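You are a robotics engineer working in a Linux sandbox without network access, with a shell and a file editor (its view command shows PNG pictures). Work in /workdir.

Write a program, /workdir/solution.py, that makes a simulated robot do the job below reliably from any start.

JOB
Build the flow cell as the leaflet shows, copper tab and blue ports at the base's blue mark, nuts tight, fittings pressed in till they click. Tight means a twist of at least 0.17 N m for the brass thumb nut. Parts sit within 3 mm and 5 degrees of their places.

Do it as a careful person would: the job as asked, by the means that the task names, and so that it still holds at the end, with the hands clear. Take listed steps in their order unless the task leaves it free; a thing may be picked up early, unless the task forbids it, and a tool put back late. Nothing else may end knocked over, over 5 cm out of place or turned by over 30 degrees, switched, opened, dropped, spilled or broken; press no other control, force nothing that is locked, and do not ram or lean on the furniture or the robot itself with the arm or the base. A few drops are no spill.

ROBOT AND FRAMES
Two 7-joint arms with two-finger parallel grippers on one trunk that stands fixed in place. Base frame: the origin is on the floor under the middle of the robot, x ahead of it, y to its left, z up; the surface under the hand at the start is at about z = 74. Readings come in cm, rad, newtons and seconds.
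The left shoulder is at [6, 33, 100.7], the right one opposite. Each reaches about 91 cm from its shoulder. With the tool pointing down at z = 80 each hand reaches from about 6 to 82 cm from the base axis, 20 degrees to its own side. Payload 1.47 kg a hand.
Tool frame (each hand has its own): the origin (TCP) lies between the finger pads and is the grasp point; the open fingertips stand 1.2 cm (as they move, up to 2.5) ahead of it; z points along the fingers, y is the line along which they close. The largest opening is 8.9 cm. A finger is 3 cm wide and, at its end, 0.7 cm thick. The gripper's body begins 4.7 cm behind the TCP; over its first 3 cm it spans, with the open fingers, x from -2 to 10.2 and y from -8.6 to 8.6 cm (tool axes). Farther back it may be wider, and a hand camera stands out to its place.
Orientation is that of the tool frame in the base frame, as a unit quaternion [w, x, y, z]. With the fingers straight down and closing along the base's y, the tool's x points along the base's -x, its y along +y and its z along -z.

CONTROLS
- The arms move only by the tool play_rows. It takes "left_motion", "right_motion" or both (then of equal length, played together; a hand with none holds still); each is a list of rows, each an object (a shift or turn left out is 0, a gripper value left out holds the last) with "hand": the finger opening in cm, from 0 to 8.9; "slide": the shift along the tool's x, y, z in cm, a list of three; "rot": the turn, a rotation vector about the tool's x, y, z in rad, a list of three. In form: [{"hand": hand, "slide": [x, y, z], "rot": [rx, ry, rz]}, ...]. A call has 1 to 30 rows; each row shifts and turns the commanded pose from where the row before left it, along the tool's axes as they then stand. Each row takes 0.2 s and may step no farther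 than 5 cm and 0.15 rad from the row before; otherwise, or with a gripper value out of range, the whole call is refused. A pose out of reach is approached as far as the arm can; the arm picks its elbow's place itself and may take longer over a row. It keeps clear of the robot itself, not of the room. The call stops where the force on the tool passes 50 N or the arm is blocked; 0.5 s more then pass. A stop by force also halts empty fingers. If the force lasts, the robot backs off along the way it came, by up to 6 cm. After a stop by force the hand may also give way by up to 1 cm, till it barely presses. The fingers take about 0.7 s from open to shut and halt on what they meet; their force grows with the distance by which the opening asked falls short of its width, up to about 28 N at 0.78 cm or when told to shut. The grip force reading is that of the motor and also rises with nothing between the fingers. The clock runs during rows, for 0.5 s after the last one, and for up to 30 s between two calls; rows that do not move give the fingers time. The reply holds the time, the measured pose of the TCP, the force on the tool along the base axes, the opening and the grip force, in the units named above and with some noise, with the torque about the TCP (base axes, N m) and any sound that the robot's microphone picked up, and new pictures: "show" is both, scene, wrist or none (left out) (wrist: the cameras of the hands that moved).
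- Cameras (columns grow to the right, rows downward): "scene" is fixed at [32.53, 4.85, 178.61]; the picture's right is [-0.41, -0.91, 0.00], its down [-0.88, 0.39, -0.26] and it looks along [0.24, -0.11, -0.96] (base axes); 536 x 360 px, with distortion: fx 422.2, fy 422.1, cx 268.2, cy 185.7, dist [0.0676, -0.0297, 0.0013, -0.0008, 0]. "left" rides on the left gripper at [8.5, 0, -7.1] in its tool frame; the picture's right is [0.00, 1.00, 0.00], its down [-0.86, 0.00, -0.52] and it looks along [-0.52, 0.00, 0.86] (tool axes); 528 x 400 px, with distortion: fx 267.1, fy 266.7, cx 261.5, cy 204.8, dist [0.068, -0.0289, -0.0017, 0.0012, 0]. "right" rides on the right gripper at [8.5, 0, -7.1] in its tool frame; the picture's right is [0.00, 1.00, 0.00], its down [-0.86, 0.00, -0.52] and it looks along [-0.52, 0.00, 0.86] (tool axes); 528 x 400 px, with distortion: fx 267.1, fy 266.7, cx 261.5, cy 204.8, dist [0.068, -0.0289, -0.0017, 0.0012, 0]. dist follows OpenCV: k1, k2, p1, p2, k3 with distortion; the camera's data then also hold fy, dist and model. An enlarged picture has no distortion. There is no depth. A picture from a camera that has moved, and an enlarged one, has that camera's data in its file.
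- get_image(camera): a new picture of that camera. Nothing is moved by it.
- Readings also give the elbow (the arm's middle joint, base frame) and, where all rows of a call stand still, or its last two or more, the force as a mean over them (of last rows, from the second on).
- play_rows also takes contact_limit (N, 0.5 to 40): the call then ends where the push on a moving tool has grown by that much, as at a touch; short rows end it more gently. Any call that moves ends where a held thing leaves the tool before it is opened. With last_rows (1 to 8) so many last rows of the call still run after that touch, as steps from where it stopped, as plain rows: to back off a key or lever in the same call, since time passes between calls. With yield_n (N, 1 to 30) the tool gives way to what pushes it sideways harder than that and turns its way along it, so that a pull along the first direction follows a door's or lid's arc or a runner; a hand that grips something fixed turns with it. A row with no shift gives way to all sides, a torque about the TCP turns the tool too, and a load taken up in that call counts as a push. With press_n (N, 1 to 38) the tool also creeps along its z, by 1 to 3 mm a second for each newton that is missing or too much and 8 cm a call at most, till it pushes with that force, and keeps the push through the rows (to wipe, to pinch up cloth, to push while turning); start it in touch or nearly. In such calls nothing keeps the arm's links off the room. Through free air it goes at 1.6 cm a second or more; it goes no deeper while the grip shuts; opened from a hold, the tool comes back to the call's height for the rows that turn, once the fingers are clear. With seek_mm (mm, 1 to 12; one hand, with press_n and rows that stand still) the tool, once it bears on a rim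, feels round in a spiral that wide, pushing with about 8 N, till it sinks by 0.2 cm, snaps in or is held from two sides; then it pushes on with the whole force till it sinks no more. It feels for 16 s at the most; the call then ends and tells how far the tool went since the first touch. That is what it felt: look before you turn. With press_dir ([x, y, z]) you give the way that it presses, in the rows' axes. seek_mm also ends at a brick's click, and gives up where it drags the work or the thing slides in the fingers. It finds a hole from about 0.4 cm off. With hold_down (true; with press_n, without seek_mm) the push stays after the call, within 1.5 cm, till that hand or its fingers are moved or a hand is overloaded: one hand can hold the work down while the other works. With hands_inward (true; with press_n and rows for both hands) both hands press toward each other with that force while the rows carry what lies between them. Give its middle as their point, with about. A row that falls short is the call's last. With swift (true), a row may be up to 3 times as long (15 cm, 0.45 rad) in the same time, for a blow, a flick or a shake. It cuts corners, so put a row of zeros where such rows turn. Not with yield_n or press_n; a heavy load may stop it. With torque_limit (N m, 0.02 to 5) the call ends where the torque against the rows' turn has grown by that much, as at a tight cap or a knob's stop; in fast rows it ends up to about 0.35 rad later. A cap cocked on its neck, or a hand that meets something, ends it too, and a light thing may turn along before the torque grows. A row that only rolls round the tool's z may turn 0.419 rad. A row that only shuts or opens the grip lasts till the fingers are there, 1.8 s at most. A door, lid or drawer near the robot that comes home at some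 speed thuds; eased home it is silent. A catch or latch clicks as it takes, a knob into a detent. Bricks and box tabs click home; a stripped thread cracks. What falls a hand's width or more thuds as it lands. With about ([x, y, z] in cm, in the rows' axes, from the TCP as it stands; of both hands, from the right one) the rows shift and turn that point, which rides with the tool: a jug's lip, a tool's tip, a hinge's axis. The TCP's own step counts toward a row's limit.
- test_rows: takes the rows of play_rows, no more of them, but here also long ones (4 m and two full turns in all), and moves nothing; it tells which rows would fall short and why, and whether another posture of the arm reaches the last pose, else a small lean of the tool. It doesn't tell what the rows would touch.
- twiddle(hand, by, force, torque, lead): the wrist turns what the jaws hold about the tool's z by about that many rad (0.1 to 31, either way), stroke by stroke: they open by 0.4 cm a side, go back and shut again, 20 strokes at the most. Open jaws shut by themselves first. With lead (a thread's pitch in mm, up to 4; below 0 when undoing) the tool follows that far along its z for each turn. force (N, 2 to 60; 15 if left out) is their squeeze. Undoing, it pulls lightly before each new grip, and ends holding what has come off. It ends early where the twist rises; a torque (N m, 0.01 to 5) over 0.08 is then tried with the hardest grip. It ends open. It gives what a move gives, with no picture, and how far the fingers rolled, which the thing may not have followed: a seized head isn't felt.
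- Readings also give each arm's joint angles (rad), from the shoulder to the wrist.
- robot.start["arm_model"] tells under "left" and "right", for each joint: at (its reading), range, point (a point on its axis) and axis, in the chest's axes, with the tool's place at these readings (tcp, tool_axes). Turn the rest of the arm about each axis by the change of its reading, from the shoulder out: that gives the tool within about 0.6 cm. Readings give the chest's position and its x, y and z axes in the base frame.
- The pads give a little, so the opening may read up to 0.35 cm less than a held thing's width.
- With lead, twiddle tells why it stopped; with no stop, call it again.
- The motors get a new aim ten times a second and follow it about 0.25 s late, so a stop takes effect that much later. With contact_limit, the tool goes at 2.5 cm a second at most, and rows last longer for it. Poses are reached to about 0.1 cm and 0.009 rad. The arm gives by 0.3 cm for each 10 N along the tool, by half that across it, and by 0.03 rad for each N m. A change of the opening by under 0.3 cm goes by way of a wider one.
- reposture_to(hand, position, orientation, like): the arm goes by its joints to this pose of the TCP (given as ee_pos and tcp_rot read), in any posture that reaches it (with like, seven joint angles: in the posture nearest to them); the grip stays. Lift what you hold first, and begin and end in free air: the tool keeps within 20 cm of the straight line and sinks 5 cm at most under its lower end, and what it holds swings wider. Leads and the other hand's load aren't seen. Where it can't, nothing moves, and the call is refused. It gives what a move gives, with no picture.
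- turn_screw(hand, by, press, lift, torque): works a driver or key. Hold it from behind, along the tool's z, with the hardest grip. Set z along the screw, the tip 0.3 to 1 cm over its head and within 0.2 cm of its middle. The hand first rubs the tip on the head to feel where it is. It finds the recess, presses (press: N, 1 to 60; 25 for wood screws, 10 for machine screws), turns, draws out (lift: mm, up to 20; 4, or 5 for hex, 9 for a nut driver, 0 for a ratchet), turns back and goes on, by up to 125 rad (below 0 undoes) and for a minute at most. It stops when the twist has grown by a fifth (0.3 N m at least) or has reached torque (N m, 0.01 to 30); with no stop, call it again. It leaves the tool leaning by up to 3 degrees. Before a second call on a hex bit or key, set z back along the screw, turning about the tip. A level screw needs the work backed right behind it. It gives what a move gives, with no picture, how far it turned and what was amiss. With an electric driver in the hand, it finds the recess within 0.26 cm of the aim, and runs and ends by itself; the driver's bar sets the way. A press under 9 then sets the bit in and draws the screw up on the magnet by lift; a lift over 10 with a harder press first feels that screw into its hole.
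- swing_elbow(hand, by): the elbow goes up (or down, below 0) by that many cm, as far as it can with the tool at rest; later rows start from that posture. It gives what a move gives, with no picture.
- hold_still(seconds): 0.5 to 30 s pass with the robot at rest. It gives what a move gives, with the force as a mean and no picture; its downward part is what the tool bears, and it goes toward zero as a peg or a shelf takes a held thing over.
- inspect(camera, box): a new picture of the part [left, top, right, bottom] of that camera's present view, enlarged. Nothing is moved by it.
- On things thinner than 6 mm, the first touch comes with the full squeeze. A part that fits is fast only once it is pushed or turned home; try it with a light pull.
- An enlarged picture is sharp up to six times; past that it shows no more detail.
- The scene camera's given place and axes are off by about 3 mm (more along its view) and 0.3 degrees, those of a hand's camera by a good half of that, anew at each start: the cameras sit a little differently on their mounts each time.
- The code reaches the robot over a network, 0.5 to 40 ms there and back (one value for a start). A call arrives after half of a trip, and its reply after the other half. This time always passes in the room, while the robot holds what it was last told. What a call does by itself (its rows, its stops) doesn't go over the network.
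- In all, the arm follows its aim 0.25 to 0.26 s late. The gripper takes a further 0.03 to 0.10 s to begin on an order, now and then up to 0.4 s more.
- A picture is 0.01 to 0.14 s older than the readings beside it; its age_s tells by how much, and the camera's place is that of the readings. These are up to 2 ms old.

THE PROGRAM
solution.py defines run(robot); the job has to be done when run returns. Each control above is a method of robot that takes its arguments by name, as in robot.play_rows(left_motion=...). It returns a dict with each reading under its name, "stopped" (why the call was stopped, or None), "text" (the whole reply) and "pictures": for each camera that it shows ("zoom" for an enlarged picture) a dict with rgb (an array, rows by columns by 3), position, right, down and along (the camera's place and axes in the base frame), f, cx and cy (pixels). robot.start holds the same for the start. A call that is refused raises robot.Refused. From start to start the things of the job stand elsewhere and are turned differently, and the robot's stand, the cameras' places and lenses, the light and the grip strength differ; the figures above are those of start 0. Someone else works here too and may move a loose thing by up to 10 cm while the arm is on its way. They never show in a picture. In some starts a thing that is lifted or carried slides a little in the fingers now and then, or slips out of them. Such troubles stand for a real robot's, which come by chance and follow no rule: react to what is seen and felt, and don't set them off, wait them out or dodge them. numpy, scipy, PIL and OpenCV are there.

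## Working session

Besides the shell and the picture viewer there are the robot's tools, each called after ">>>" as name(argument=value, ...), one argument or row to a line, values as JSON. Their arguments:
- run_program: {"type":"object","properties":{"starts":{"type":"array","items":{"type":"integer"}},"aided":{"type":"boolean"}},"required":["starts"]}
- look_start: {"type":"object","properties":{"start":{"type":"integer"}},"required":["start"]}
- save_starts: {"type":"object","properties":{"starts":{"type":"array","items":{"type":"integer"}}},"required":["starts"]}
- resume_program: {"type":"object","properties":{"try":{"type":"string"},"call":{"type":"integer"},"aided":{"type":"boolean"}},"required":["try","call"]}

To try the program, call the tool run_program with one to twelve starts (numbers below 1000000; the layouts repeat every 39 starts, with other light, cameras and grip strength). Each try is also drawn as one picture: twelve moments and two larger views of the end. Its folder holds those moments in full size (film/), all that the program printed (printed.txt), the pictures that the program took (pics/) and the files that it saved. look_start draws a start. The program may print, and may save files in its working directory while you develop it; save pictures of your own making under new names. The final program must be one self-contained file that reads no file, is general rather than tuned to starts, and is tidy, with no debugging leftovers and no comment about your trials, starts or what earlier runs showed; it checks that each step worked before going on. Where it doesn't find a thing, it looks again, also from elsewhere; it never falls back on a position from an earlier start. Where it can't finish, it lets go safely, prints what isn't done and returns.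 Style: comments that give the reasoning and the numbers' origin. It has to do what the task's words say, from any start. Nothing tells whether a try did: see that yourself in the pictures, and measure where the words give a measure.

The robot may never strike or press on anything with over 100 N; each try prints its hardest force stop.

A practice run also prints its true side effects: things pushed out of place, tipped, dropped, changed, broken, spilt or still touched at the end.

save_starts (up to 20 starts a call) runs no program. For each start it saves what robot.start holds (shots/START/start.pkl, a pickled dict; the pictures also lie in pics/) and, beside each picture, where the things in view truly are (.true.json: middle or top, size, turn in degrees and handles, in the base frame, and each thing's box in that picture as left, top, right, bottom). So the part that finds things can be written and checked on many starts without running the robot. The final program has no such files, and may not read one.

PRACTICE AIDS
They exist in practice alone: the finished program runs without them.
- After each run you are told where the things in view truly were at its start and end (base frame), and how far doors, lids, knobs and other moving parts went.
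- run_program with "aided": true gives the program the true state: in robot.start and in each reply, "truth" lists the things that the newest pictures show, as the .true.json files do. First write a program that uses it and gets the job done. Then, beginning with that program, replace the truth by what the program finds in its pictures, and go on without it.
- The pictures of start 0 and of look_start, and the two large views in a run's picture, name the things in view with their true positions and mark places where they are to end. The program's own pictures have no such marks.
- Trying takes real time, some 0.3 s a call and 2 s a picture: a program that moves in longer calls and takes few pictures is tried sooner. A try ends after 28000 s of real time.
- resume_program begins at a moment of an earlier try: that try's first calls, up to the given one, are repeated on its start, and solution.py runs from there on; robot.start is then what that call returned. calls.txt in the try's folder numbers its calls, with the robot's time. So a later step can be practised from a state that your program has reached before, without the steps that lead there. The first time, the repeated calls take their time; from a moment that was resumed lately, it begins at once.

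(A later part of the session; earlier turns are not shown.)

```bash
cd /workdir && cat src/p5_arm.py 
```

```text
# ---------------------------------------------------------------------------------------------
# An arm: where it can go without touching anything, and its moves
# ---------------------------------------------------------------------------------------------

CAMERA = pose(8.5, 0, -7.1)  # the hand camera in the tool frame: its right, down and forward
CAMERA[:3, :3] = np.array([[0, 1, 0], [-0.8561, 0, -0.5168], [-0.5168, 0, 0.8561]]).T
FOCAL, CENTRE, PICTURE = 267.0, np.array([262, 203]), np.array([528, 400])
TRAVEL = 90.0  # at this height of the TCP a held fitting passes 2 cm over the finished cell


def tool(yaw, pitch=0.0):
    """Fingers down with the camera on the side that yaw points to.  A positive pitch tips the
    fingers toward that side too, which brings the camera up and the wrist back."""
    return pose(yaw=yaw) @ step(turn=(np.pi, 0, 0)) @ step(turn=(0, pitch, 0))


@functools.lru_cache(maxsize=None)
def hand_points(opening):
    """Points on the fingers, and points on the gripper's body, the camera and its cable box."""
    body = Shape().block((0, 0, -5.1), (4.2, 10.2, 2.0)).block((0, 0, -10.5), (7.6, 10.2, 8.8))
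    body.block((7.0, 0, -8.0), (6.6, 2.8, 4.2)).block((-4.6, 0, -10.3), (3.4, 3.2, 5.8))
    return box_points(finger_shape(opening).blocks, 0.45), box_points(body.blocks, 1.0)


class Chain:
    """An arm's joints, as robot.start describes them."""

    def __init__(self, start, name):
        model, chest = start['arm_model'][name], pose(*start['chest position'])
        chest[:3, :3] = np.transpose(start['chest axes'])
        self.rest, self.limits = np.array(model['at']), np.array(model['range'])
        self.points = place(chest, model['point'])
        self.axes = model['axis'] @ chest[:3, :3].T / np.linalg.norm(model['axis'], axis=1)[:, None]
        self.tool = pose(*model['tcp'])
        self.tool[:3, :3] = Rotation.from_matrix(np.transpose(model['tool_axes'])).as_matrix()
        self.tool, self.side = chest @ self.tool, 1 if name == 'left' else -1

    def forward(self, angles):
        """The tool's pose, and each joint's place and axis."""
        T, points, axes = np.eye(4), np.zeros((7, 3)), np.zeros((7, 3))
        for i, (point, axis) in enumerate(zip(self.points, self.axes)):
            points[i], axes[i] = T[:3, :3] @ point + T[:3, 3], T[:3, :3] @ axis
            T[:3, :3] = cv2.Rodrigues(axes[i] * (angles[i] - self.rest[i]))[0] @ T[:3, :3]
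            T[:3, 3] = points[i] - T[:3, :3] @ point
        return T @ self.tool, points, axes

    def solve(self, T, swivel):
        """Joint angles for a tool pose with the elbow up and joint 3 given, or None."""
        wrist = place(T, (0, 0, -24.7)) - self.points[0]
        if np.linalg.norm(wrist) > 76:
            return None
        bend = np.interp(np.linalg.norm(wrist), [20, 60, 74], [2.8, 1.4, 0.6])
        angles = np.array([-self.side * np.arctan2(wrist[1], wrist[0]), 1.5 - 0.8 * bend, swivel, bend, 0, 1.2, 0])
        for turn in range(30):
            S, points, axes = self.forward(angles)
            if turn == 0:
                roll = S[:3, :3].T @ T[:3, :3]
                angles[6] = np.arctan2(roll[1, 0] - roll[0, 1], roll[0, 0] + roll[1, 1])
                continue
            miss = np.r_[T[:3, 3] - S[:3, 3], 30 * cv2.Rodrigues(T[:3, :3] @ S[:3, :3].T)[0][:, 0]]
            if miss @ miss < 1e-3:
                break
            J = np.r_[np.cross(axes, S[:3, 3] - points).T, 30 * axes.T] * [1, 1, 0, 1, 1, 1, 1]
            change = J.T @ np.linalg.solve(J @ J.T + 2 * np.eye(6), miss)
            angles += change * min(1, 0.4 / np.abs(change).max())
            angles[3] = max(angles[3], 0.5)  # at about 0.4 the arm is stretched straight
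        else:
            return None
        angles[6] = wrap(angles[6])
        return angles if self.allows(angles) else None

    def allows(self, angles):
        """Near a straight elbow or wrist, small moves of the tool need large turns of the joints."""
        spare = np.minimum(angles - self.limits[:, 0], self.limits[:, 1] - angles)
        return spare[:6].min() > 0.25 and spare[6] > 0.15 and angles[3] > 0.7 and abs(angles[5]) > 0.25

    def balls(self, angles):
        """Centres and radii of balls that cover the arm (sized in pictures from the other hand)."""
        T, P, A = self.forward(angles)
        forearm = [P[4] + self.side * reach * A[4] for reach in (12, 20, 28)]  # axes are mirrored
        across = [P[3] + side * A[3] for side in (-7, -2, 2)] + [P[4] + side * A[5] for side in (-4.5, 1)]
        centres = [(P[1] + P[2]) / 2, P[2], *forearm, forearm[2] - 7 * A[3], forearm[0] - 4 * A[5],
                   *across, P[6], place(T, (0, 0, -23))]
        return np.array(centres), 5.5

    def gap(self, angles, blocks):
        centres, radius = self.balls(angles)
        return min(distances(centres, blocks, 12.0).min(), centres[:, 2].min() - TABLE) - radius


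def hand_gap(T, opening, blocks):
    """The least gap between the hand and anything else; the body gets 0.5 cm more."""
    fingers, body = (place(T, points) for points in hand_points(round(opening, 1)))
    return min(distances(fingers, blocks).min(), distances(body, blocks).min() - 0.5,
               body[:, 2].min() - TABLE - 0.5)


def overhang(T, opening):
    """How far the fingers would reach into the bench."""
    return max(0.0, TABLE - place(T, hand_points(round(opening, 1))[0])[:, 2].min())


def drawn_back(T, by):
    """A tool pose moved as nearly upward as the fingers can slide off what lies between them."""
    return step(by * unit(UP - T[2, 1] * T[:3, 1])) @ T


def opening_for(width, letting_go=False):
    """The least opening that allows for the errors of a picture, or that frees a thing."""
    return width + (0.8 if not letting_go else 1.0 if width > 2 else 0.45)


class Arm:
    """The moves of one arm.  Through free air it goes by its joints along a checked way; near
    things it goes in straight lines, which it keeps to about 0.03 cm when it may yield."""

    def __init__(self, robot, name, rest, last_seen):
        self.robot, self.name, self.rest, self.last_seen = robot, name, rest, last_seen
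        self.chain, self.mount = Chain(robot.start, name), np.eye(4)
        self.load, self.span = None, 0.0  # what the fingers hold, posed in the tool frame; its width
        self.sounds = []
        self.read(robot.start)

    def read(self, reply):
        w, x, y, z = reply[self.name + '_tcp_rot']
        self.T = pose(*reply[self.name + '_ee_pos'])
        self.T[:3, :3] = Rotation.from_quat([x, y, z, w]).as_matrix()
        self.angles = np.array(reply[self.name + '_joint angles'])
        self.opening, self.stopped = reply[self.name + '_width'], reply['stopped']
        self.text = reply['text']
        for line in self.text.splitlines():
            self.sounds += re.findall('snap|click|pop', line) if line.startswith('heard') else []
        if self.load and (self.opening < self.span - 0.5 or 'left the tool' in self.text):
            lost, self.load = self.held(), None
            self.last_seen[lost.kind] = lost.T
            raise Trouble(f'the {lost.kind.name} is no longer in the {self.name} hand')

    def held(self):
        return Thing(self.load.kind, self.T @ self.load.T)

    def call(self, control, **arguments):
        try:
            self.read(getattr(self.robot, control)(**arguments))
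        except self.robot.Refused as refusal:
            raise Refusal(f'{control} was refused: {refusal}') from refusal

    def play(self, rows, **options):
        self.call('play_rows', **{self.name + '_motion': rows}, **options)

    def grip(self, opening):
        self.play([{'hand': float(np.clip(opening, 0, 8.9))}])

    def pinch(self, width, name):
        """Shuts far enough for the full squeeze; what is left to shut shows if the thing is lost."""
        self.span = width
        self.grip(width - 0.8)
        if abs(self.opening - width) > 0.35:
            raise Trouble(f'the fingers closed to {self.opening} cm on the {name}')

    def release(self):
        width, self.load, self.span = max(self.span, self.opening), None, 0.0
        self.grip(opening_for(width, letting_go=True))
        self.slide(drawn_back(self.T, 3), pace=0.5)
        self.rise()

    def slide(self, T, pace=1.6, guard=None, give=10):
        """Goes straight to a pose, by pace cm a row.  With a guard (N) it ends at a touch, and
        tells whether there was one."""
        way = difference(self.T, T)
        count = int(max(np.linalg.norm(way[:3]) / pace, np.linalg.norm(way[3:]) / 0.08)) + 1
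        rows = [{'slide': (way[:3] @ step(turn=way[3:] * i / count)[:3, :3] / count).tolist(),
                 'rot': (way[3:] / count).tolist()} for i in range(count)]
        for first in range(0, count, 30):
            self.play(rows[first:first + 30], yield_n=give, **({'contact_limit': guard} if guard else {}))
            if self.stopped and not guard:
                raise Trouble(f'the {self.name} arm was stopped: {self.stopped}')
            if self.stopped:
                return True
        return False

    def sink(self, z, pace, guard=10, give=2):
        """Goes straight down to a height, or until it bears, and gives way easily to the sides."""
        return self.slide(at_height(self.T, z), pace, guard, give)

    def press(self, force, **options):
        self.play([{}] * 6, press_n=force, press_dir=(-self.T[2, :3]).tolist(), **options)

    def rise(self, z=TRAVEL):
        if self.load:  # one that is held by its end hangs lower
            z += max(0, self.T[2, 3] - box_points(self.held().blocks(), 1.0)[:, 2].min() - 5)
        if self.T[2, 3] < z - 0.5:
            self.slide(at_height(self.T, z))

    def posture(self, poses, blocks):
        """Joint angles for the first pose, in a posture that keeps off the room in all of them."""
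        for swivel in (0, -0.3, 0.3, -0.6, 0.6, -1.0, 1.0):
            found = []
            for T in poses:
                angles = self.chain.solve(T, swivel)
                if angles is None or self.chain.gap(angles, blocks) < 2.5:
                    break
                found.append(angles)
            else:
                if np.ptp(found, axis=0).max() < 1.0:
                    return found[0]
        return None

    def way(self, goal, blocks):
        """The postures by which the joints can go to another one, clear of everything: none
        where the direct way is free, else two on a way that bows out; None if there is no way."""
        load = box_points(self.load.blocks(), 1.0) if self.load else np.zeros((1, 3))

        def gap(angles):
            T = self.chain.forward(angles)[0]
            carried = place(T, load)
            return min(self.chain.gap(angles, blocks) - 0.5, hand_gap(T, self.opening, blocks),
                       T[2, 3] - TABLE - 12, distances(carried, blocks).min(), carried[:, 2].min() - TABLE - 3)

        start, random = self.angles, np.random.default_rng(0)
        least = min(1.0, gap(start) - 0.2, gap(goal) - 0.2)
        for spread in np.linspace(0, 0.4, 200):
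            bow = spread * random.normal(size=7)
            between = [start + share * (goal - start) + bow for share in (0.1, 0.9) if spread]
            stops = [start, *between, goal]
            if all(self.chain.allows(angles) for angles in between) and all(
                    gap(angles) > least for a, b in zip(stops, stops[1:])
                    for angles in np.linspace(a, b, int(np.abs(b - a).max() / 0.06) + 2)):
                return between
        return None

    def travel(self, T, angles, blocks):
        """Goes to a pose and posture, and tells whether there was a free way."""
        self.rise()
        between = self.way(angles, blocks)
        if between is None:
            return False
        for like in between:
            self.reposture(self.chain.forward(like)[0], like)
        self.reposture(T, angles)
        return True

    def reposture(self, T, angles, halvings=3):
        """One leg of a way.  Where the robot refuses it as a whole, it is gone in halves."""
        x, y, z, w = Rotation.from_matrix(T[:3, :3]).as_quat().tolist()
        try:
            self.call('reposture_to', hand=self.name, position=T[:3, 3].tolist(),
                      orientation=[w, x, y, z], like=angles.tolist())
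        except Refusal:
            if not halvings:
                raise
            middle = (self.angles + angles) / 2
            self.reposture(self.chain.forward(middle)[0], middle, halvings - 1)
            self.reposture(T, angles, halvings - 1)
        if self.stopped:
            raise Trouble(f'the {self.name} arm was stopped: {self.stopped}')

    def go(self, poses, blocks):
        """Goes to the first of some poses that it has room for, and tells whether there was one."""
        for T in poses:
            angles = self.posture([T], blocks) if hand_gap(T, self.opening, blocks) > 1.5 else None
            if angles is not None and self.travel(T, angles, blocks):
                return True
        return False

    def picture(self, box):
        reply = self.robot.inspect(camera=self.name, box=[int(edge) for edge in box])
        return View(reply['pictures']['zoom'], self.mount, finger_shape(self.opening).blocks_at(self.T))

    def look(self, points):
        """An enlarged picture that holds these points, as far as the camera sees them."""
        X = place(inverse(self.T @ CAMERA @ self.mount), points)
        pixels = np.clip(CENTRE + FOCAL * X[:, :2] / np.maximum(X[:, 2:], 1), 0, PICTURE)
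        size = PICTURE * np.clip(((np.ptp(pixels, axis=0) + 16) / PICTURE).max(), 1 / 6, 1)
        corner = np.clip((pixels.min(axis=0) + pixels.max(axis=0) - size) / 2, 0, PICTURE - size)
        return self.picture([*corner, *(corner + size)])
```

```bash
cd /workdir && cat src/p6_plan.py 
```

```text
# ---------------------------------------------------------------------------------------------
# Choosing grasps
# ---------------------------------------------------------------------------------------------

# Pitches of the tool in degrees.  A pitched tool reaches up to 14 cm farther.  A thing taken
# lying at 55 degrees is upright at 35 degrees the other way, with the hand just off the bench.
DIRECT, FETCH = (0, 4, 8), (0, 8, 16, 24, 32, 45, 55)
UPRIGHT_REACH = 69.5  # from the shoulder, with the fingers straight down and some bend in the elbow
CLEAR = 0.15          # the gap that the hand keeps in a usual grasp
FLATTEST = np.cos(57 * DEG)  # pitched farther, the gripper's body lies on the bench
GRAZE = -0.1          # the gap still taken once a plan is under way; it is within a picture's error
HANDY = pose(50, -22)  # round here the right hand can take any attitude


class Grasp:
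    """A tool pose on a thing, with the width between the pads there, how awkward it is, the gap
    that the hand has to keep, and how far the fingers stand out under the thing's foot."""

    def __init__(self, thing, T, width, cost, margin):
        self.T, self.hold, self.width, self.cost, self.margin = T, inverse(T) @ thing.T, width, cost, margin
        self.under = -place(inverse(self.hold), hand_points(round(width, 1))[0])[:, 2].min()


def is_level(thing):
    return tilt(thing.T) < 1 * DEG


def is_lying(thing):
    return not thing.kind.period and abs(tilt(thing.T) - np.pi / 2) < 12 * DEG


def grasp_pose(point, lowest, yaw, pitch, width):
    """The tool pose with the fingertips' lowest corner at a given height, at which the pads
    meet a thing on a level line that has a given point for its middle."""
    tip, lean, depth = finger_tip(width), abs(pitch) + 1e-9, point[2] - lowest
    behind = min(depth * np.tan(lean), 3.9)
    ahead = min(depth / np.tan(lean), 3.0 / np.cos(lean) - behind)
    along = np.copysign(1, pitch) * (tip * np.sin(lean) - 1.5 * np.cos(lean) + (ahead - behind) / 2)
    z = lowest + tip * np.cos(lean) + 1.5 * np.sin(lean)
    return pose(point[0], point[1], z, yaw) @ pose(x=-along) @ tool(0, pitch)


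def usual_grasps(thing, pitches):
    """Grasps across the middle of a level thing, or of a round one on its side.  The least pitch
    that will do is the best."""
    kind, T = thing.kind, thing.T
    for pitch in {side * pitch * DEG for pitch in pitches for side in (1, -1)}:
        if is_lying(thing):  # also off its middle, for the fingers to pass something or the bench
            points, lowest = kind.middle + np.array([0, 0.3, 0.85, -0.8]), thing.middle()[2] - kind.width / 2 + 0.1
            yaws = np.arctan2(T[1, 2], T[0, 2]) + np.array([0, np.pi])
        elif is_level(thing):
            points = [max(kind.middle, kind.tips + 0.4)]
            lowest = T[2, 3] + kind.tips - (kind.tips > 1) * min(0.4, 1.5 * np.sin(abs(pitch)))
            yaws = heading(T) + np.arange(0, 2 * np.pi - 1e-6, np.pi if kind.period else 15 * DEG)
        else:
            return
        for z, yaw in itertools.product(points, yaws):
            G = grasp_pose(place(T, UP * z), max(lowest, TABLE + 0.02), yaw, pitch, kind.width)
            yield Grasp(thing, G, kind.width, 1.2 * np.sqrt(abs(pitch) / DEG) + 2 * abs(z - points[0]), CLEAR)


def odd_grasps(thing):
    """Any grasp that the fingers can get on a thing that is tilted or hemmed in."""
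    kind, T = thing.kind, thing.T
    stances, depths = [(pitch, 0) for pitch in (0, 12, -12, 24, -24, 35, -35, 45, 55)], [0.8, 0.5, 0.33]
    if kind.period:
        depths.append(0.13)  # a round thing would squirt out of so shallow a grip
    else:
        stances += [(pitch, aside) for pitch in (0, 12) for aside in (-1.0, 1.0)]  # by the edge of the pads
        T = T @ pose(yaw=np.arctan2(T[2, 1], T[2, 0]))  # so that one of its closing lines is level
    for point, axis, width in kind.grips():
        point, axis = place(T, point), T[:3, :3] @ axis
        if abs(axis[2]) > np.sin(47 * DEG):
            continue
        frame, up = pose(*point), unit(UP - axis[2] * axis)
        frame[:3, :3] = np.c_[np.cross(axis, up), axis, up]
        for yaw, (pitch, aside), depth in itertools.product((0, np.pi), stances, depths):
            G = frame @ grasp_pose((0, 0, 0), -depth, yaw, pitch * DEG, width) @ pose(aside)
            hand = place(G, np.concatenate(hand_points(round(opening_for(width), 1))))
            if not overhang(G, width) and distances(hand, thing.blocks()).min() > 0.1:
                # Best are an upright hand, a deep grip near the middle and little to fall when set down.
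                grasp = Grasp(thing, G, width, 0.012 * abs(pitch) + 1.5 * abs(axis[2]) + abs(aside), GRAZE / 2)
                grasp.cost += (2 * (0.8 - depth) + 0.25 * np.linalg.norm(point - thing.middle())
                               + 0.4 * (width != kind.width) + np.clip(grasp.under, 0, 1))
                yield grasp


def on_bench(kind, T):
    """T, raised or lowered so that the thing just touches the bench."""
    return raised(T, TABLE - box_points(kind.shape.blocks_at(T), 0.5)[:, 2].min())


def turned_round(at, attitude=np.eye(4), count=8):
    return [at @ pose(yaw=yaw) @ attitude for yaw in np.arange(count) * 2 * np.pi / count]


def upright_poses(thing, at):
    """On the rails a plate has to lie along them; on the bench any heading will do."""
    return turned_round(at, count=2 if at[2, 3] > TABLE else 8) if thing.kind.period else thing.kind.alike(at)


def halfway_poses(thing, at):
    """For a thing that the hand cannot turn upright in one go: on its side if it is round, else
    tipped so little that it falls flat when it is let go."""
    kind = thing.kind
    if kind.period:
        turns = [step(turn=40 * DEG * np.array(axis)) for axis in ((1, 0, 0), (-1, 0, 0), (0, 1, 0), (0, -1, 0))]
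    else:
        level = -np.arctan2(thing.T[2, 1], thing.T[2, 0])
        turns = [step(turn=(0, np.pi / 2, 0)) @ pose(z=-kind.middle, yaw=level + spin)
                 for spin in np.arange(12) * 30 * DEG]
    return [T for turn in turns for T in turned_round(on_bench(kind, at @ turn) @ inverse(turn), turn)]


def rod_reach(base, arm):
    return max(apart(base @ pose(x, y), pose(*arm.chain.points[0])) for x, y in RODS)


def nearer_place(base, arm, fixtures, parts):
    """Where to draw the base for its rods to be within the arm's reach: not far, not turned by
    much, touching nothing on the way, and leaving the parts round it room for the fingers."""
    outline, choices = box_points(BASE.shape.blocks[:1], 0.6), []

    def gaps(T, things):
        return np.array([distances(place(T, outline), thing.blocks(), 4.0).min() for thing in things])

    least = np.minimum(gaps(base, fixtures + parts) - 0.05, 0.5)
    for length, bearing, turn in itertools.product(np.arange(0.5, 4.6, 0.4), np.arange(120, 285, 15) * DEG,
                                                   np.arange(-24, 25, 8) * DEG):
        way = [pose(share * length * np.cos(bearing), share * length * np.sin(bearing)) @ base
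               @ pose(yaw=share * turn) for share in (0.33, 0.67, 1)]
        beyond = max(0, rod_reach(way[-1], arm) - UPRIGHT_REACH)
        if beyond < 0.4 and all((gaps(T, fixtures + parts) > least).all() for T in way):
            crowding = ((4.0 - gaps(way[-1], parts)) ** 2).sum() + 5 * np.maximum(1 - gaps(way[-1], fixtures), 0).sum()
            choices.append((0.3 * length + abs(turn) + crowding + 20 * beyond, way[-1]))
    if not choices:
        raise Trouble('the base is out of reach and there is no room to draw it nearer')
    return min(choices, key=lambda choice: choice[0])[1]


class Planner:
    """Finds ways to take a thing and put it elsewhere, among the other things as they now stand."""

    def __init__(self, others):
        self.blocks, self.rated = blocks_of(others), {}

    def rate(self, arm, T, opening, margin=CLEAR):
        """What it costs to come down on a tool pose from the height of travel (infinite where that
        cannot be done), and the joint angles up there."""
        key = arm.name, (T.round(2) + 0.0).tobytes(), opening, margin
        if key not in self.rated:
            self.rated[key] = np.inf, None
            over = drawn_back(T, 3.5)
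            gap = hand_gap(T, opening, self.blocks) if -T[2, 2] > FLATTEST else -np.inf
            if gap > margin and all(hand_gap(S, opening, self.blocks) > margin for S in (
                    drawn_back(T, 1), drawn_back(T, 2.5), raised(over, 1.5), raised(over, 5.5))):
                angles = arm.posture([at_height(over, max(TRAVEL, over[2, 3])), T], self.blocks)
                if angles is not None:
                    cost = 2 * max(0, 1 - gap) + 0.3 * abs(angles[2]) + 0.1 * angles[6] ** 2
                    self.rated[key] = cost, angles
        return self.rated[key]

    def take(self, arm, grasp):
        """What it costs to come down on a grasp and shut the fingers there."""
        cost = self.rate(arm, grasp.T, opening_for(grasp.width), grasp.margin)[0]
        return cost if cost < np.inf and hand_gap(grasp.T, grasp.width, self.blocks) > GRAZE else np.inf

    def put(self, arm, kind, hold, width, targets, margin=CLEAR):
        """The best of some targets for a thing that lies in the tool as hold says, or None.  Where
        the fingers stand out under it, it falls the rest, which a fitting on its spigot does not bear."""
        def cost(target):
            T = target @ inverse(hold)
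            fall = 0.15 if kind in FITTINGS.values() and tilt(target) < 0.1 else 1.0
            if -T[2, 2] < FLATTEST or overhang(T, width) > fall:
                return np.inf
            return self.rate(arm, T, opening_for(width, letting_go=True), margin)[0] + overhang(T, width)

        best = min(targets, key=cost, default=None)
        return best if best is not None and cost(best) < np.inf else None

    def transfer(self, kind, grasps, targets, arms):
        """The best arm and grasp with which a thing can be brought to one of the targets, or None."""
        best, least = None, np.inf
        for grasp, arm in itertools.product(sorted(grasps, key=lambda grasp: grasp.cost), arms):
            cost = grasp.cost + 3 * arms.index(arm)
            if cost < least and any(-target[2, :3] @ grasp.hold[2, :3] > FLATTEST for target in targets):
                cost += self.take(arm, grasp)
                if cost < least and self.put(arm, kind, grasp.hold, grasp.width, targets) is not None:
                    best, least = (arm, grasp), cost
        return best

    def free_places(self, kind, slots, near):
        """Where a thing can be set down upright with room round it, nearest first."""
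        outline = box_points(kind.shape.blocks, 0.8)
        size = np.linalg.norm(outline[:, :2], axis=1).max()
        rails = [raised(slot.T, RAIL_TOP) for slot in slots if kind in PLATES]
        for T in sorted(rails, key=lambda T: apart(T, near)):
            if distances(place(raised(T, 0.25), outline), self.blocks).min() > 0.2:
                yield T
        bench = [pose(x, y, TABLE) for x in range(36, 68, 4) for y in range(-40, 21, 4)]
        for T in sorted(bench, key=lambda T: apart(T, near)):
            if distances(place(T, [(0, 0, 0.5), (0, 0, 3)]), self.blocks, 12.0).min() > size + 3:
                yield T

    def detour(self, thing, targets, slots, arms):
        """An arm, a grasp and the poses at which to set a thing down, so that the first of the
        arms can go on from there; or None."""
        kind = thing.kind

        def goes_on(T, pitches, goals):
            return self.transfer(kind, usual_grasps(Thing(kind, T), pitches), goals, arms[:1])

        def upright(at):
            return [T for T in upright_poses(thing, at) if not kind.period or goes_on(T, [0], targets)]

        def halfway(at):
            return [T for T in halfway_poses(thing, at) if kind.period or goes_on(T, FETCH[-1:], kind.alike(at))]

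        def places(near, rails=()):
            free = (T for T in self.free_places(kind, rails, near) if apart(T, thing.T) > 2 or not is_level(thing))
            return itertools.islice((T for T in free if goes_on(T, [0], targets)), 4)

        def stages():
            yield from map(upright, itertools.chain(places(thing.T, slots), places(HANDY), places(thing.T)))
            if not is_level(thing):
                yield from map(halfway, itertools.chain(places(HANDY), places(thing.T)))

        for grasps in map(list, (usual_grasps(thing, FETCH), odd_grasps(thing))):
            for stops in stages() if any(self.take(arm, g) < np.inf for arm in arms for g in grasps) else []:
                way = self.transfer(kind, grasps, stops, arms)
                if way:
                    return *way, stops
        return None

    def ways_out(self, thing):
        """For each way that a thing is free to slide, the room that it gains and the best shift."""
        points, lengths = box_points(thing.blocks(), 0.5) + 0.25 * UP, np.arange(0, 10.1, 0.5)
        for bearing in np.arange(24) * 15 * DEG:
            shifts = lengths[:, None] * pose(yaw=bearing)[:3, 0]
            gaps = np.array([distances(points + shift, self.blocks, 4.0).min() for shift in shifts])
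            gains = (gaps - gaps[0] - 0.15 * lengths) * (np.minimum.accumulate(gaps) > min(gaps[0], 0) - 0.15)
            if gains.max() > 1:
                yield gains.max(), shifts[gains.argmax()]

    def shove(self, thing, arm):
        """For a thing that is too hemmed in for any grasp: the tool poses by which the shut
        fingertips come up to it and push it into the open; or None."""
        fingers, ways, random = hand_points(0.0)[0], list(self.ways_out(thing)), np.random.default_rng(0)
        floor, best, most = box_points(thing.blocks(), 0.5)[:, 2].min(), None, -np.inf

        def gap(T):
            return distances(place(T, fingers[fingers[:, 2] > 0]), thing.blocks(), 9.0).min()

        for _ in range(1500):
            side = pose(*thing.middle(), random.uniform(0, 2 * np.pi))
            T = tool(random.uniform(0, 2 * np.pi)) @ step(turn=(*random.uniform(-0.7, 0.7, 2), 0))
            T = side @ pose(-9, random.uniform(-1.2, 1.2)) @ T @ pose(z=-finger_tip(0))
            T, inward = raised(T, floor + 0.12 - place(T, fingers)[:, 2].min()), side[:3, 0]
            for _ in range(4):
                T = step(inward * (gap(T) - 0.25)) @ T
            if gap(step(0.8 * inward) @ T) > -0.12 or hand_gap(T, 0.0, self.blocks) < CLEAR:
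                continue  # the fingers would only graze it, or have no room
            touch = step(0.5 * inward) @ T
            for gain, shift in ways:
                squareness = unit(shift) @ inward
                worth = gain + 6 * squareness + tilt(T)
                if squareness > 0.6 and worth > most and all(
                        hand_gap(step(part * shift) @ touch, 0.0, self.blocks) > CLEAR for part in np.linspace(0, 1, 7)):
                    path = [T, touch, step(shift) @ touch]
                    if all(self.rate(arm, S, 0.0)[0] < np.inf for S in path[::2]):
                        best, most = path, worth
        return best
```

```bash
cd /workdir && cat src/p7_bench.py 
```

```text
# ---------------------------------------------------------------------------------------------
# The bench: what stands where, and how the hands take things and set them down
# ---------------------------------------------------------------------------------------------

# Camera places 44 cm over the bench and the tool's pitch there; each picture covers 52 x 40 cm.
STATIONS = [(44, -33, 15), (60, -31, 15), (72, -32, 24), (68, 5, 22), (58, 6, 15), (44, 5, 15)]
LEFT_STATIONS = [(64, 20, 24), (73, 27, 24), (68, 38, 24)]  # over the apparatus


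class Bench:
    def __init__(self, robot):
        self.last_seen = {}  # for each kind, where a part of it last went missing
        self.right = Arm(robot, 'right', pose(36, -28, 102) @ tool(0), self.last_seen)
        self.left = Arm(robot, 'left', pose(25, 42, 105) @ tool(-30 * DEG), self.last_seen)
        self.room, self.slots, self.loose, self.base, self.grey = {}, [], [], None, None
        self.built = {}  # the parts in the cell by their index in PARTS, posed in the base's frame
        self.surveys, self.missing = 0, 0

    def part(self, index):
        return Thing(self.built[index].kind, self.base @ self.built[index].T)

    def cell(self):
        return [] if self.base is None else [Thing(BASE, self.base), *map(self.part, self.built)]

    def things(self, but=None):
        return [t for t in [*self.room.values(), *self.slots, *self.cell(), *self.loose] if t is not but]

    # ----- looking -----

    def park(self, arm):
        if apart(arm.T, arm.rest) > 2 and not arm.go([arm.rest], blocks_of(self.things())):
            raise Trouble(f'the {arm.name} arm has no free way to its place of rest')

    def use(self, arm):
        """Takes the other arm out of this one's way."""
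        self.park(self.left if arm is self.right else self.right)

    def go(self, arm, poses):
        self.use(arm)
        if arm.opening < 8.5:  # open fingers hide the least
            arm.grip(8.9)
        return arm.go(poses, blocks_of(self.things()))

    def overview(self, arm, stations):
        """Pictures from high up; in each survey they are taken from somewhat different places."""
        views, (shift, yaw) = [], [(-3, -15 * DEG), (0, 0), (3, 20 * DEG)][self.surveys % 3]
        for x, y, pitch in stations:
            if self.go(arm, [pose(x + shift, y + aside, 118) @ tool(yaw, pitch * DEG) @ pose(-8.5, 0, 7.1)
                             for aside in (0, 4, 8, 12)]):
                views.append(arm.picture([99, 0, 429, 250]))  # the part that the fingers leave free
        if not views:
            raise Trouble('no place was found to look from')
        return views

    def around(self, T, size):
        """Pictures of a box on the bench from 25 cm, one from each side that the arm gets to."""
        arm, views = self.right, []
        for side in heading(T) + np.arange(4) * np.pi / 2:
            if self.go(arm, [pose(*T[:2, 3], TABLE + 3, side + turn * DEG)
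                             @ pose(25 * np.sin(slant * DEG), 0, 25 * np.cos(slant * DEG))
                             @ tool(0, pitch * DEG) @ pose(-8.5, 0, 7.1)
                             for turn in (0, 25, -25, 45, -45) for slant, pitch in ((38, 0), (28, 14), (22, 24))]):
                views.append(arm.look(place(at_height(T, TABLE), patch(0, 0, size[2], size))))
        return views

    def look_at(self, arm, *things):
        """A close picture of some things, from where the hand is."""
        points = np.concatenate([place(t.T, t.kind.shape.edges[:, 0]) for t in things])
        return [arm.look(np.concatenate([points + [x, y, 0] for x, y in rectangle(1.4, 1.4)]))]

    def measure(self, views, thing, spread, axes=None):
        """A thing's pose and score in some pictures, with all the others as what may hide it."""
        others = self.things() + [arm.held() for arm in (self.right, self.left) if arm.load]
        others = [t for t in others if t.kind is not thing.kind or not np.allclose(t.T, thing.T, atol=0.01)]
        return Finder(views, self.grey, others).again(thing, np.asarray(spread, float), axes)

    def measure_cell(self, views, spread=level_spread(0.15, 0.015)):
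        """Once the end plate is on, it hides most of the base; it has 0.07 cm of play on the rods."""
        scores = []
        if LID in self.built:
            lid = self.measure(views, self.part(LID), spread)
            self.base, spread, scores = at_height(lid.T, TABLE), level_spread(0.04, 0.006), [lid.score]
        base = self.measure(views, self.cell()[0], spread)
        if max(scores + [base.score]) < 0.35:
            raise Trouble('the base is not where it was')
        self.base = base.T

    def measure_load(self, views, arm):
        """Measures the part in the fingers, and tells whether it has slid there; the pads leave it
        three ways to move.  A small part's size says little about its distance from the camera,
        so it is taken to sit where it was grasped, or straight below, while the picture allows."""
        held = arm.held()
        sideways = 0.03 if held.kind in SMALL else 0.12
        near, far = (self.measure(views, held, [x, 0.06, z, 0.005, turn, 0.005], arm.T)
                     for x, z, turn in ((sideways, 0.12, 0.02), (0.6, 0.6, 0.2)))
        best = far if far.score > near.score + 0.15 else near
        if best.score < 0.45:  # well-seated parts score 0.55 or more, keeled ones under 0.4
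            raise Trouble(f'the {held.kind.name} does not sit in the fingers as it should')
        arm.load.T = inverse(arm.T) @ best.T
        return best is far or np.linalg.norm(difference(held.T, best.T)[:3]) > 0.3

    # ----- the survey -----

    def find_fixture(self, kind, found):
        if not found:
            raise Trouble(f'the {kind.name} was not found')
        self.room[kind] = max(found, key=lambda thing: thing.score)

    def study_base(self, views):
        """Finds the bare base and its blue mark, and how the camera sits on its mount."""
        found = Finder(views, self.grey, self.room.values()).level_things(BASE, TABLE, 4)
        if not found:
            raise Trouble('the base was not found')
        T = max(found, key=lambda thing: thing.score).T
        finder = Finder(self.around(T, (6.5, 4.7, 4.2)) + views, self.grey)
        T = finder.fitted(BASE, T, level_spread(0.3, 0.02)).T
        T, self.right.mount, _ = fit_mount(finder.views, BASE.shape, T, self.right.mount)
        mark, T = max(((finder.blue_mark(S) or 0, S) for S in (T, T @ pose(yaw=np.pi))), key=lambda pair: pair[0])
        if mark < 0.15:
            raise Trouble("the base's blue mark was not seen")
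        self.base = T

    def find_cell(self, views):
        """Finds the cell again; it may have been shifted, or a part may have fallen on it.
        Returns the close pictures of it."""
        def refitted(T):
            parts = {index: Thing(part.kind, T @ part.T) for index, part in self.built.items()}
            return Finder(views, self.grey, parts.values()).again(parts.get(LID, Thing(BASE, T)), spread)

        finder, spread = Finder(views, self.grey, self.room.values()), level_spread(0.2, 0.02)
        found = (finder.end_plates(TABLE + LAYERS[LID][1]) if LID in self.built else
                 finder.level_things(BASE, TABLE, 4))
        places = [at_height(t.T, TABLE) @ pose(yaw=np.pi * (t.T[:2, 0] @ self.base[:2, 0] < 0))
                  for t in found if apart(t.T, self.base) < 12]
        self.base = at_height(max(map(refitted, [self.base, *places]), key=lambda thing: thing.score).T, TABLE)
        close = self.around(self.base, (9, 9, 4.2))
        self.measure_cell(close + views)
        return close

    def find_parts(self, views):
        """The parts that are still to be built in, as far as they stand or lie in a usual way."""
        finder = Finder(views, self.grey, [t for t in self.room.values() if t.kind is not HOLDER] + self.cell())
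        wanted, parts = self.wanted(), []

        def seek(kinds, search):
            if any(kind in wanted for kind in kinds):
                parts.extend(finder.keep(search(), wanted))

        seek([END_PLATE], lambda: finder.end_plates(TABLE))
        seek(PLATES, lambda: finder.plates(TABLE + RAIL_TOP) + (finder.plates(TABLE) if self.slots else []))
        self.slots = self.slots or [Thing(SLOT, at_height(t.T, TABLE)) for t in parts if t.kind in PLATES]
        finder.known += self.slots
        holders = [holder for holder in finder.level_things(HOLDER, TABLE, 8) if holder.score > 0.6]
        self.room.update({HOLDER: holder for holder in finder.keep(holders, [HOLDER])})
        seek([FELT], lambda: finder.felts(TABLE))
        for kind in (NUT, *FITTINGS.values()):
            seek([kind], lambda: finder.round_things(kind))
        return parts

    def wanted(self, found=()):
        """The kinds of the parts that are neither in the cell nor among these."""
        kinds = [kind for index, (kind, _) in enumerate(PARTS) if index not in self.built]
        for thing in found:
            kinds.remove(thing.kind)
        return kinds

    def examine(self, kind, T, reach, views=(), guesses=()):
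        """Looks from all sides for a part that may lie in any attitude within reach of a place, and
        notes it.  A match that is off to one side gets a look of its own."""
        self.last_seen[kind] = T
        for _ in range(2):
            views = self.around(pose(*T[:3, 3], 45 * DEG), (min(reach + 4, 9),) * 2 + (3,)) + list(views)
            thing = StrayFinder(views, self.grey, self.things()).stray(kind, T[:3, 3], reach, guesses)
            if thing is None:
                return False
            if apart(thing.T, T) < 5:
                break
            T, reach, guesses = thing.T, 3, [thing.T]
        thing.T, thing.fallen = settled(thing), True
        self.loose.append(thing)
        return True

    def account_for(self, found, views):
        """Sets what a survey has found against what was known.  Whatever is new, moved or missing
        may have fallen, and its attitude cannot be told from far above."""
        def same(a, b):
            return a.kind is b.kind and apart(a.T, b.T) < 0.5 and abs(tilt(a.T) - tilt(b.T)) < 0.1

        former = self.loose
        self.loose = [t for t in found if any(same(t, old) and not old.fallen for old in former)]
        changed = [t for t in found if t not in self.loose]
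        # Those that were there before may be covered now; the look before their grasp will tell.
        for old in former:
            if not old.fallen and old.kind in self.wanted(self.loose + changed) and not any(same(old, t) for t in found):
                self.loose.append(old)
        for thing in changed + [old for old in former if old.fallen]:
            if thing.kind in self.wanted(self.loose) and not any(same(thing, t) for t in self.loose):
                self.examine(thing.kind, thing.T, 3, views, [thing.T])
        for kind in dict.fromkeys(self.wanted(self.loose)):
            due = [self.base @ spot for part, spot in PARTS[len(self.built):][:1] if part is kind]
            self.examine(kind, self.last_seen.get(kind, self.base), 70, views, due)

    def survey(self):
        """Finds the room, the cell and all parts that are still to be built in."""
        self.surveys += 1
        arm = self.right
        if WALL not in self.room:  # the elbow works close to it; tipping the hand is safe before that
            arm.slide(pose(*arm.T[:3, 3]) @ step(turn=(-15 * DEG, 0, 0)) @ tool(np.pi - 0.2 * (self.surveys - 1)))
            self.find_fixture(WALL, Finder([arm.picture([0, 0, *PICTURE])], None).wall())
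        views = self.overview(arm, STATIONS)
        if APPARATUS not in self.room:
            # Most of what the pictures show is bench.
            self.grey = np.median(np.concatenate([v.rgb[::4, ::4].reshape(-1, 3) for v in views]), axis=0)
            self.find_fixture(WALL, Finder(views, self.grey).wall())
            self.find_fixture(LEAFLET, Finder(views, self.grey).leaflet())
            self.find_fixture(APPARATUS, Finder(self.overview(self.left, LEFT_STATIONS), self.grey).apparatus())
        if self.base is None:
            self.study_base(views)
            self.loose = self.find_parts(views)
        else:
            close = self.find_cell(views)
            self.account_for(self.find_parts(views), close + views)
        missing, before = self.wanted(self.loose), self.missing
        self.missing = len(missing)
        if len(missing) > before:  # it may be in the way; if it stays unseen, its step will tell
            raise Trouble(f'a {missing[0].name} is not seen')

    # ----- taking and setting down -----

    def choose(self, kind, targets):
        """A part, an arm, a grasp, and where to set it down first if it can't go straight in.
        One that has fallen comes first, since it may be in the way."""
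        arms, shoulder = [self.right, self.left], pose(*self.right.chain.points[0])
        things = sorted((t for t in self.loose if t.kind is kind), key=lambda t: apart(t.T, shoulder))
        if not things:
            raise Trouble(f'no {kind.name} was found')
        for fallen in (True, False):
            planners = [(t, Planner(self.things(but=t))) for t in things if t.fallen == fallen]
            for thing, planner in planners:
                way = is_level(thing) and planner.transfer(kind, usual_grasps(thing, DIRECT), targets, arms[:1])
                if way:
                    return thing, *way, None
            for thing, planner in planners:
                way = planner.detour(thing, targets, self.slots, arms)
                if way:
                    return thing, *way
        self.push_out(max(things, key=lambda thing: thing.fallen))
        raise Trouble(f'there was no room to grasp the {kind.name}')

    def push_out(self, thing):
        """Pushes a part out of a corner, more gently than would shift the cell."""
        arm = self.right
        path = Planner(self.things(but=thing)).shove(thing, arm)
        if path:
            self.come_over(arm, path[0], 0.0, but=thing)
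            arm.grip(0.0)
            self.come_down(arm, path[0])
            thing.fallen, self.last_seen[thing.kind] = True, path[-1]
            if not arm.slide(path[1], pace=0.15, guard=4):
                arm.slide(path[2], pace=0.3, guard=4)

    def come_over(self, arm, T, opening, but=None):
        """Goes to the height of travel over a tool pose, in a posture that is good down there."""
        self.use(arm)
        angles = Planner(self.things(but)).rate(arm, T, opening, GRAZE)[1]
        if angles is None:
            raise Trouble(f'the {arm.name} hand has no room at {T[:3, 3].round()}')
        over = drawn_back(T, 3.5)
        way = difference(arm.T, at_height(over, arm.T[2, 3]))
        there = np.abs(way * [1, 1, 1, 10, 10, 10]).max() < 1 and np.abs(angles - arm.angles).max() < 0.4
        if not there and not arm.travel(at_height(over, max(TRAVEL, over[2, 3])), angles, blocks_of(self.things())):
            raise Trouble(f'the {arm.name} arm has no free way to {T[:3, 3].round()}')

    def come_down(self, arm, T):
        arm.slide(drawn_back(T, 3.5))
        if arm.slide(T, pace=0.35, guard=5) and arm.T[2, 3] > T[2, 3] + 0.2:
            raise Trouble(f'the {arm.name} hand met something on its way down')

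    def pick(self, arm, thing, grasp):
        T = thing.T @ inverse(grasp.hold)
        self.come_down(arm, T)
        if thing.kind.height < 0.5 and grasp.under < 0.2:
            arm.sink(T[2, 3] - 0.3, 0.05, guard=2.5)  # the pads hold a thin plate only from its very floor
        arm.pinch(grasp.width, thing.kind.name)
        hold = inverse(arm.T) @ thing.T
        hold[1, 3] = grasp.hold[1, 3]  # the fingers have centred it
        arm.load = Thing(thing.kind, hold)
        self.loose.remove(thing)
        arm.slide(raised(arm.T, 1.2), pace=0.3)
        arm.rise()

    def take(self, kind, targets):
        """Ends with a part in the right hand, held so that it can be put at one of the targets."""
        for _ in range(8):
            thing, arm, grasp, stops = self.choose(kind, targets)
            opening = opening_for(grasp.width)
            self.come_over(arm, grasp.T, opening, but=thing)
            roomy = Planner(self.things(but=thing)).rate(arm, grasp.T, opening + 0.5, 0.3)[0] < np.inf
            arm.grip(opening + 0.5 * roomy)
            # The left camera's mount is not measured, so its distances are off by some 0.15 cm.
            spread = [0.35, 0.35, 0.15 * (arm is self.left), 0, 0, 0.05]
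            seen = self.measure(self.look_at(arm, thing), thing, spread, pose())
            if seen.score < 0.4:
                self.loose.remove(thing)
                self.last_seen[kind] = thing.T
                raise Trouble(f'the {kind.name} is not where it was')
            thing.T = at_height(seen.T, thing.T[2, 3])
            T = thing.T @ inverse(grasp.hold)
            gap = hand_gap(T, arm.opening, blocks_of(self.things(but=thing)))
            if apart(T, grasp.T) < 0.7 and gap > max(grasp.margin - CLEAR, GRAZE):
                self.pick(arm, thing, grasp)
                if stops is None:
                    return
                thing = self.set_down(arm, stops, sure=is_level(thing))
                if thing.fallen:
                    self.loose.remove(thing)
                    if not self.examine(kind, thing.T, 6, guesses=[thing.T]):
                        raise Trouble(f'the {kind.name} is not where it was set down')
        raise Trouble(f'the {kind.name} could not be brought within reach')

    def carry_over(self, arm, targets):
        """Carries the load over the best of some targets, which it returns."""
        target = Planner(self.things()).put(arm, arm.load.kind, arm.load.T, arm.span, targets, GRAZE)
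        if target is None:
            raise Trouble(f'the {arm.load.kind.name} cannot be put down as it is held')
        self.come_over(arm, target @ inverse(arm.load.T), opening_for(arm.span, letting_go=True))
        return target

    def set_down(self, arm, targets, sure=False):
        """Returns the part, marked as fallen unless it is sure to stay just as it is put."""
        target, hold = self.carry_over(arm, targets), arm.load.T
        try:
            slid = self.measure_load(self.look_at(arm, arm.held()), arm)
            target, hold = self.carry_over(arm, targets) if slid else target, arm.load.T
        except Trouble:  # however it hangs, the descent ends where it touches
            if not arm.load:
                raise
            slid = True
        put = target @ inverse(hold)
        put = raised(put, overhang(put, arm.span))
        arm.slide(raised(put, 6))
        if not arm.slide(raised(put, 0.7), pace=0.45, guard=4):
            arm.slide(raised(put, -0.5), pace=0.07, guard=2.5)
        thing = Thing(arm.load.kind, target)
        thing.fallen = slid or not sure
        self.loose.append(thing)
        arm.release()
        return thing

    def get_clear(self):
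        """Sets down what the hands hold, upright if that can be done, and lifts them."""
        for arm in (self.right, self.left):
            if arm.load:
                arm.rise()
                held, planner = arm.held(), Planner(self.things())

                def as_held(thing, at):
                    T = on_bench(thing.kind, pose(*at[:2, 3] - thing.T[:2, 3]) @ thing.T)
                    return turned_round(at, inverse(at) @ raised(T, overhang(T @ inverse(arm.load.T), arm.span)))

                for poses, slots in ((upright_poses, self.slots), (halfway_poses, []), (as_held, [])):
                    places = itertools.islice(planner.free_places(held.kind, slots, held.T), 5)
                    targets = [T for at in places for T in poses(held, at)]
                    if planner.put(arm, held.kind, arm.load.T, arm.span, targets, GRAZE) is not None:
                        break
                self.set_down(arm, targets)
            if arm.span:
                arm.release()
            if arm.T[2, 3] < TRAVEL - 3:
                arm.slide(drawn_back(arm.T, 3), pace=0.5)
            arm.rise()
```

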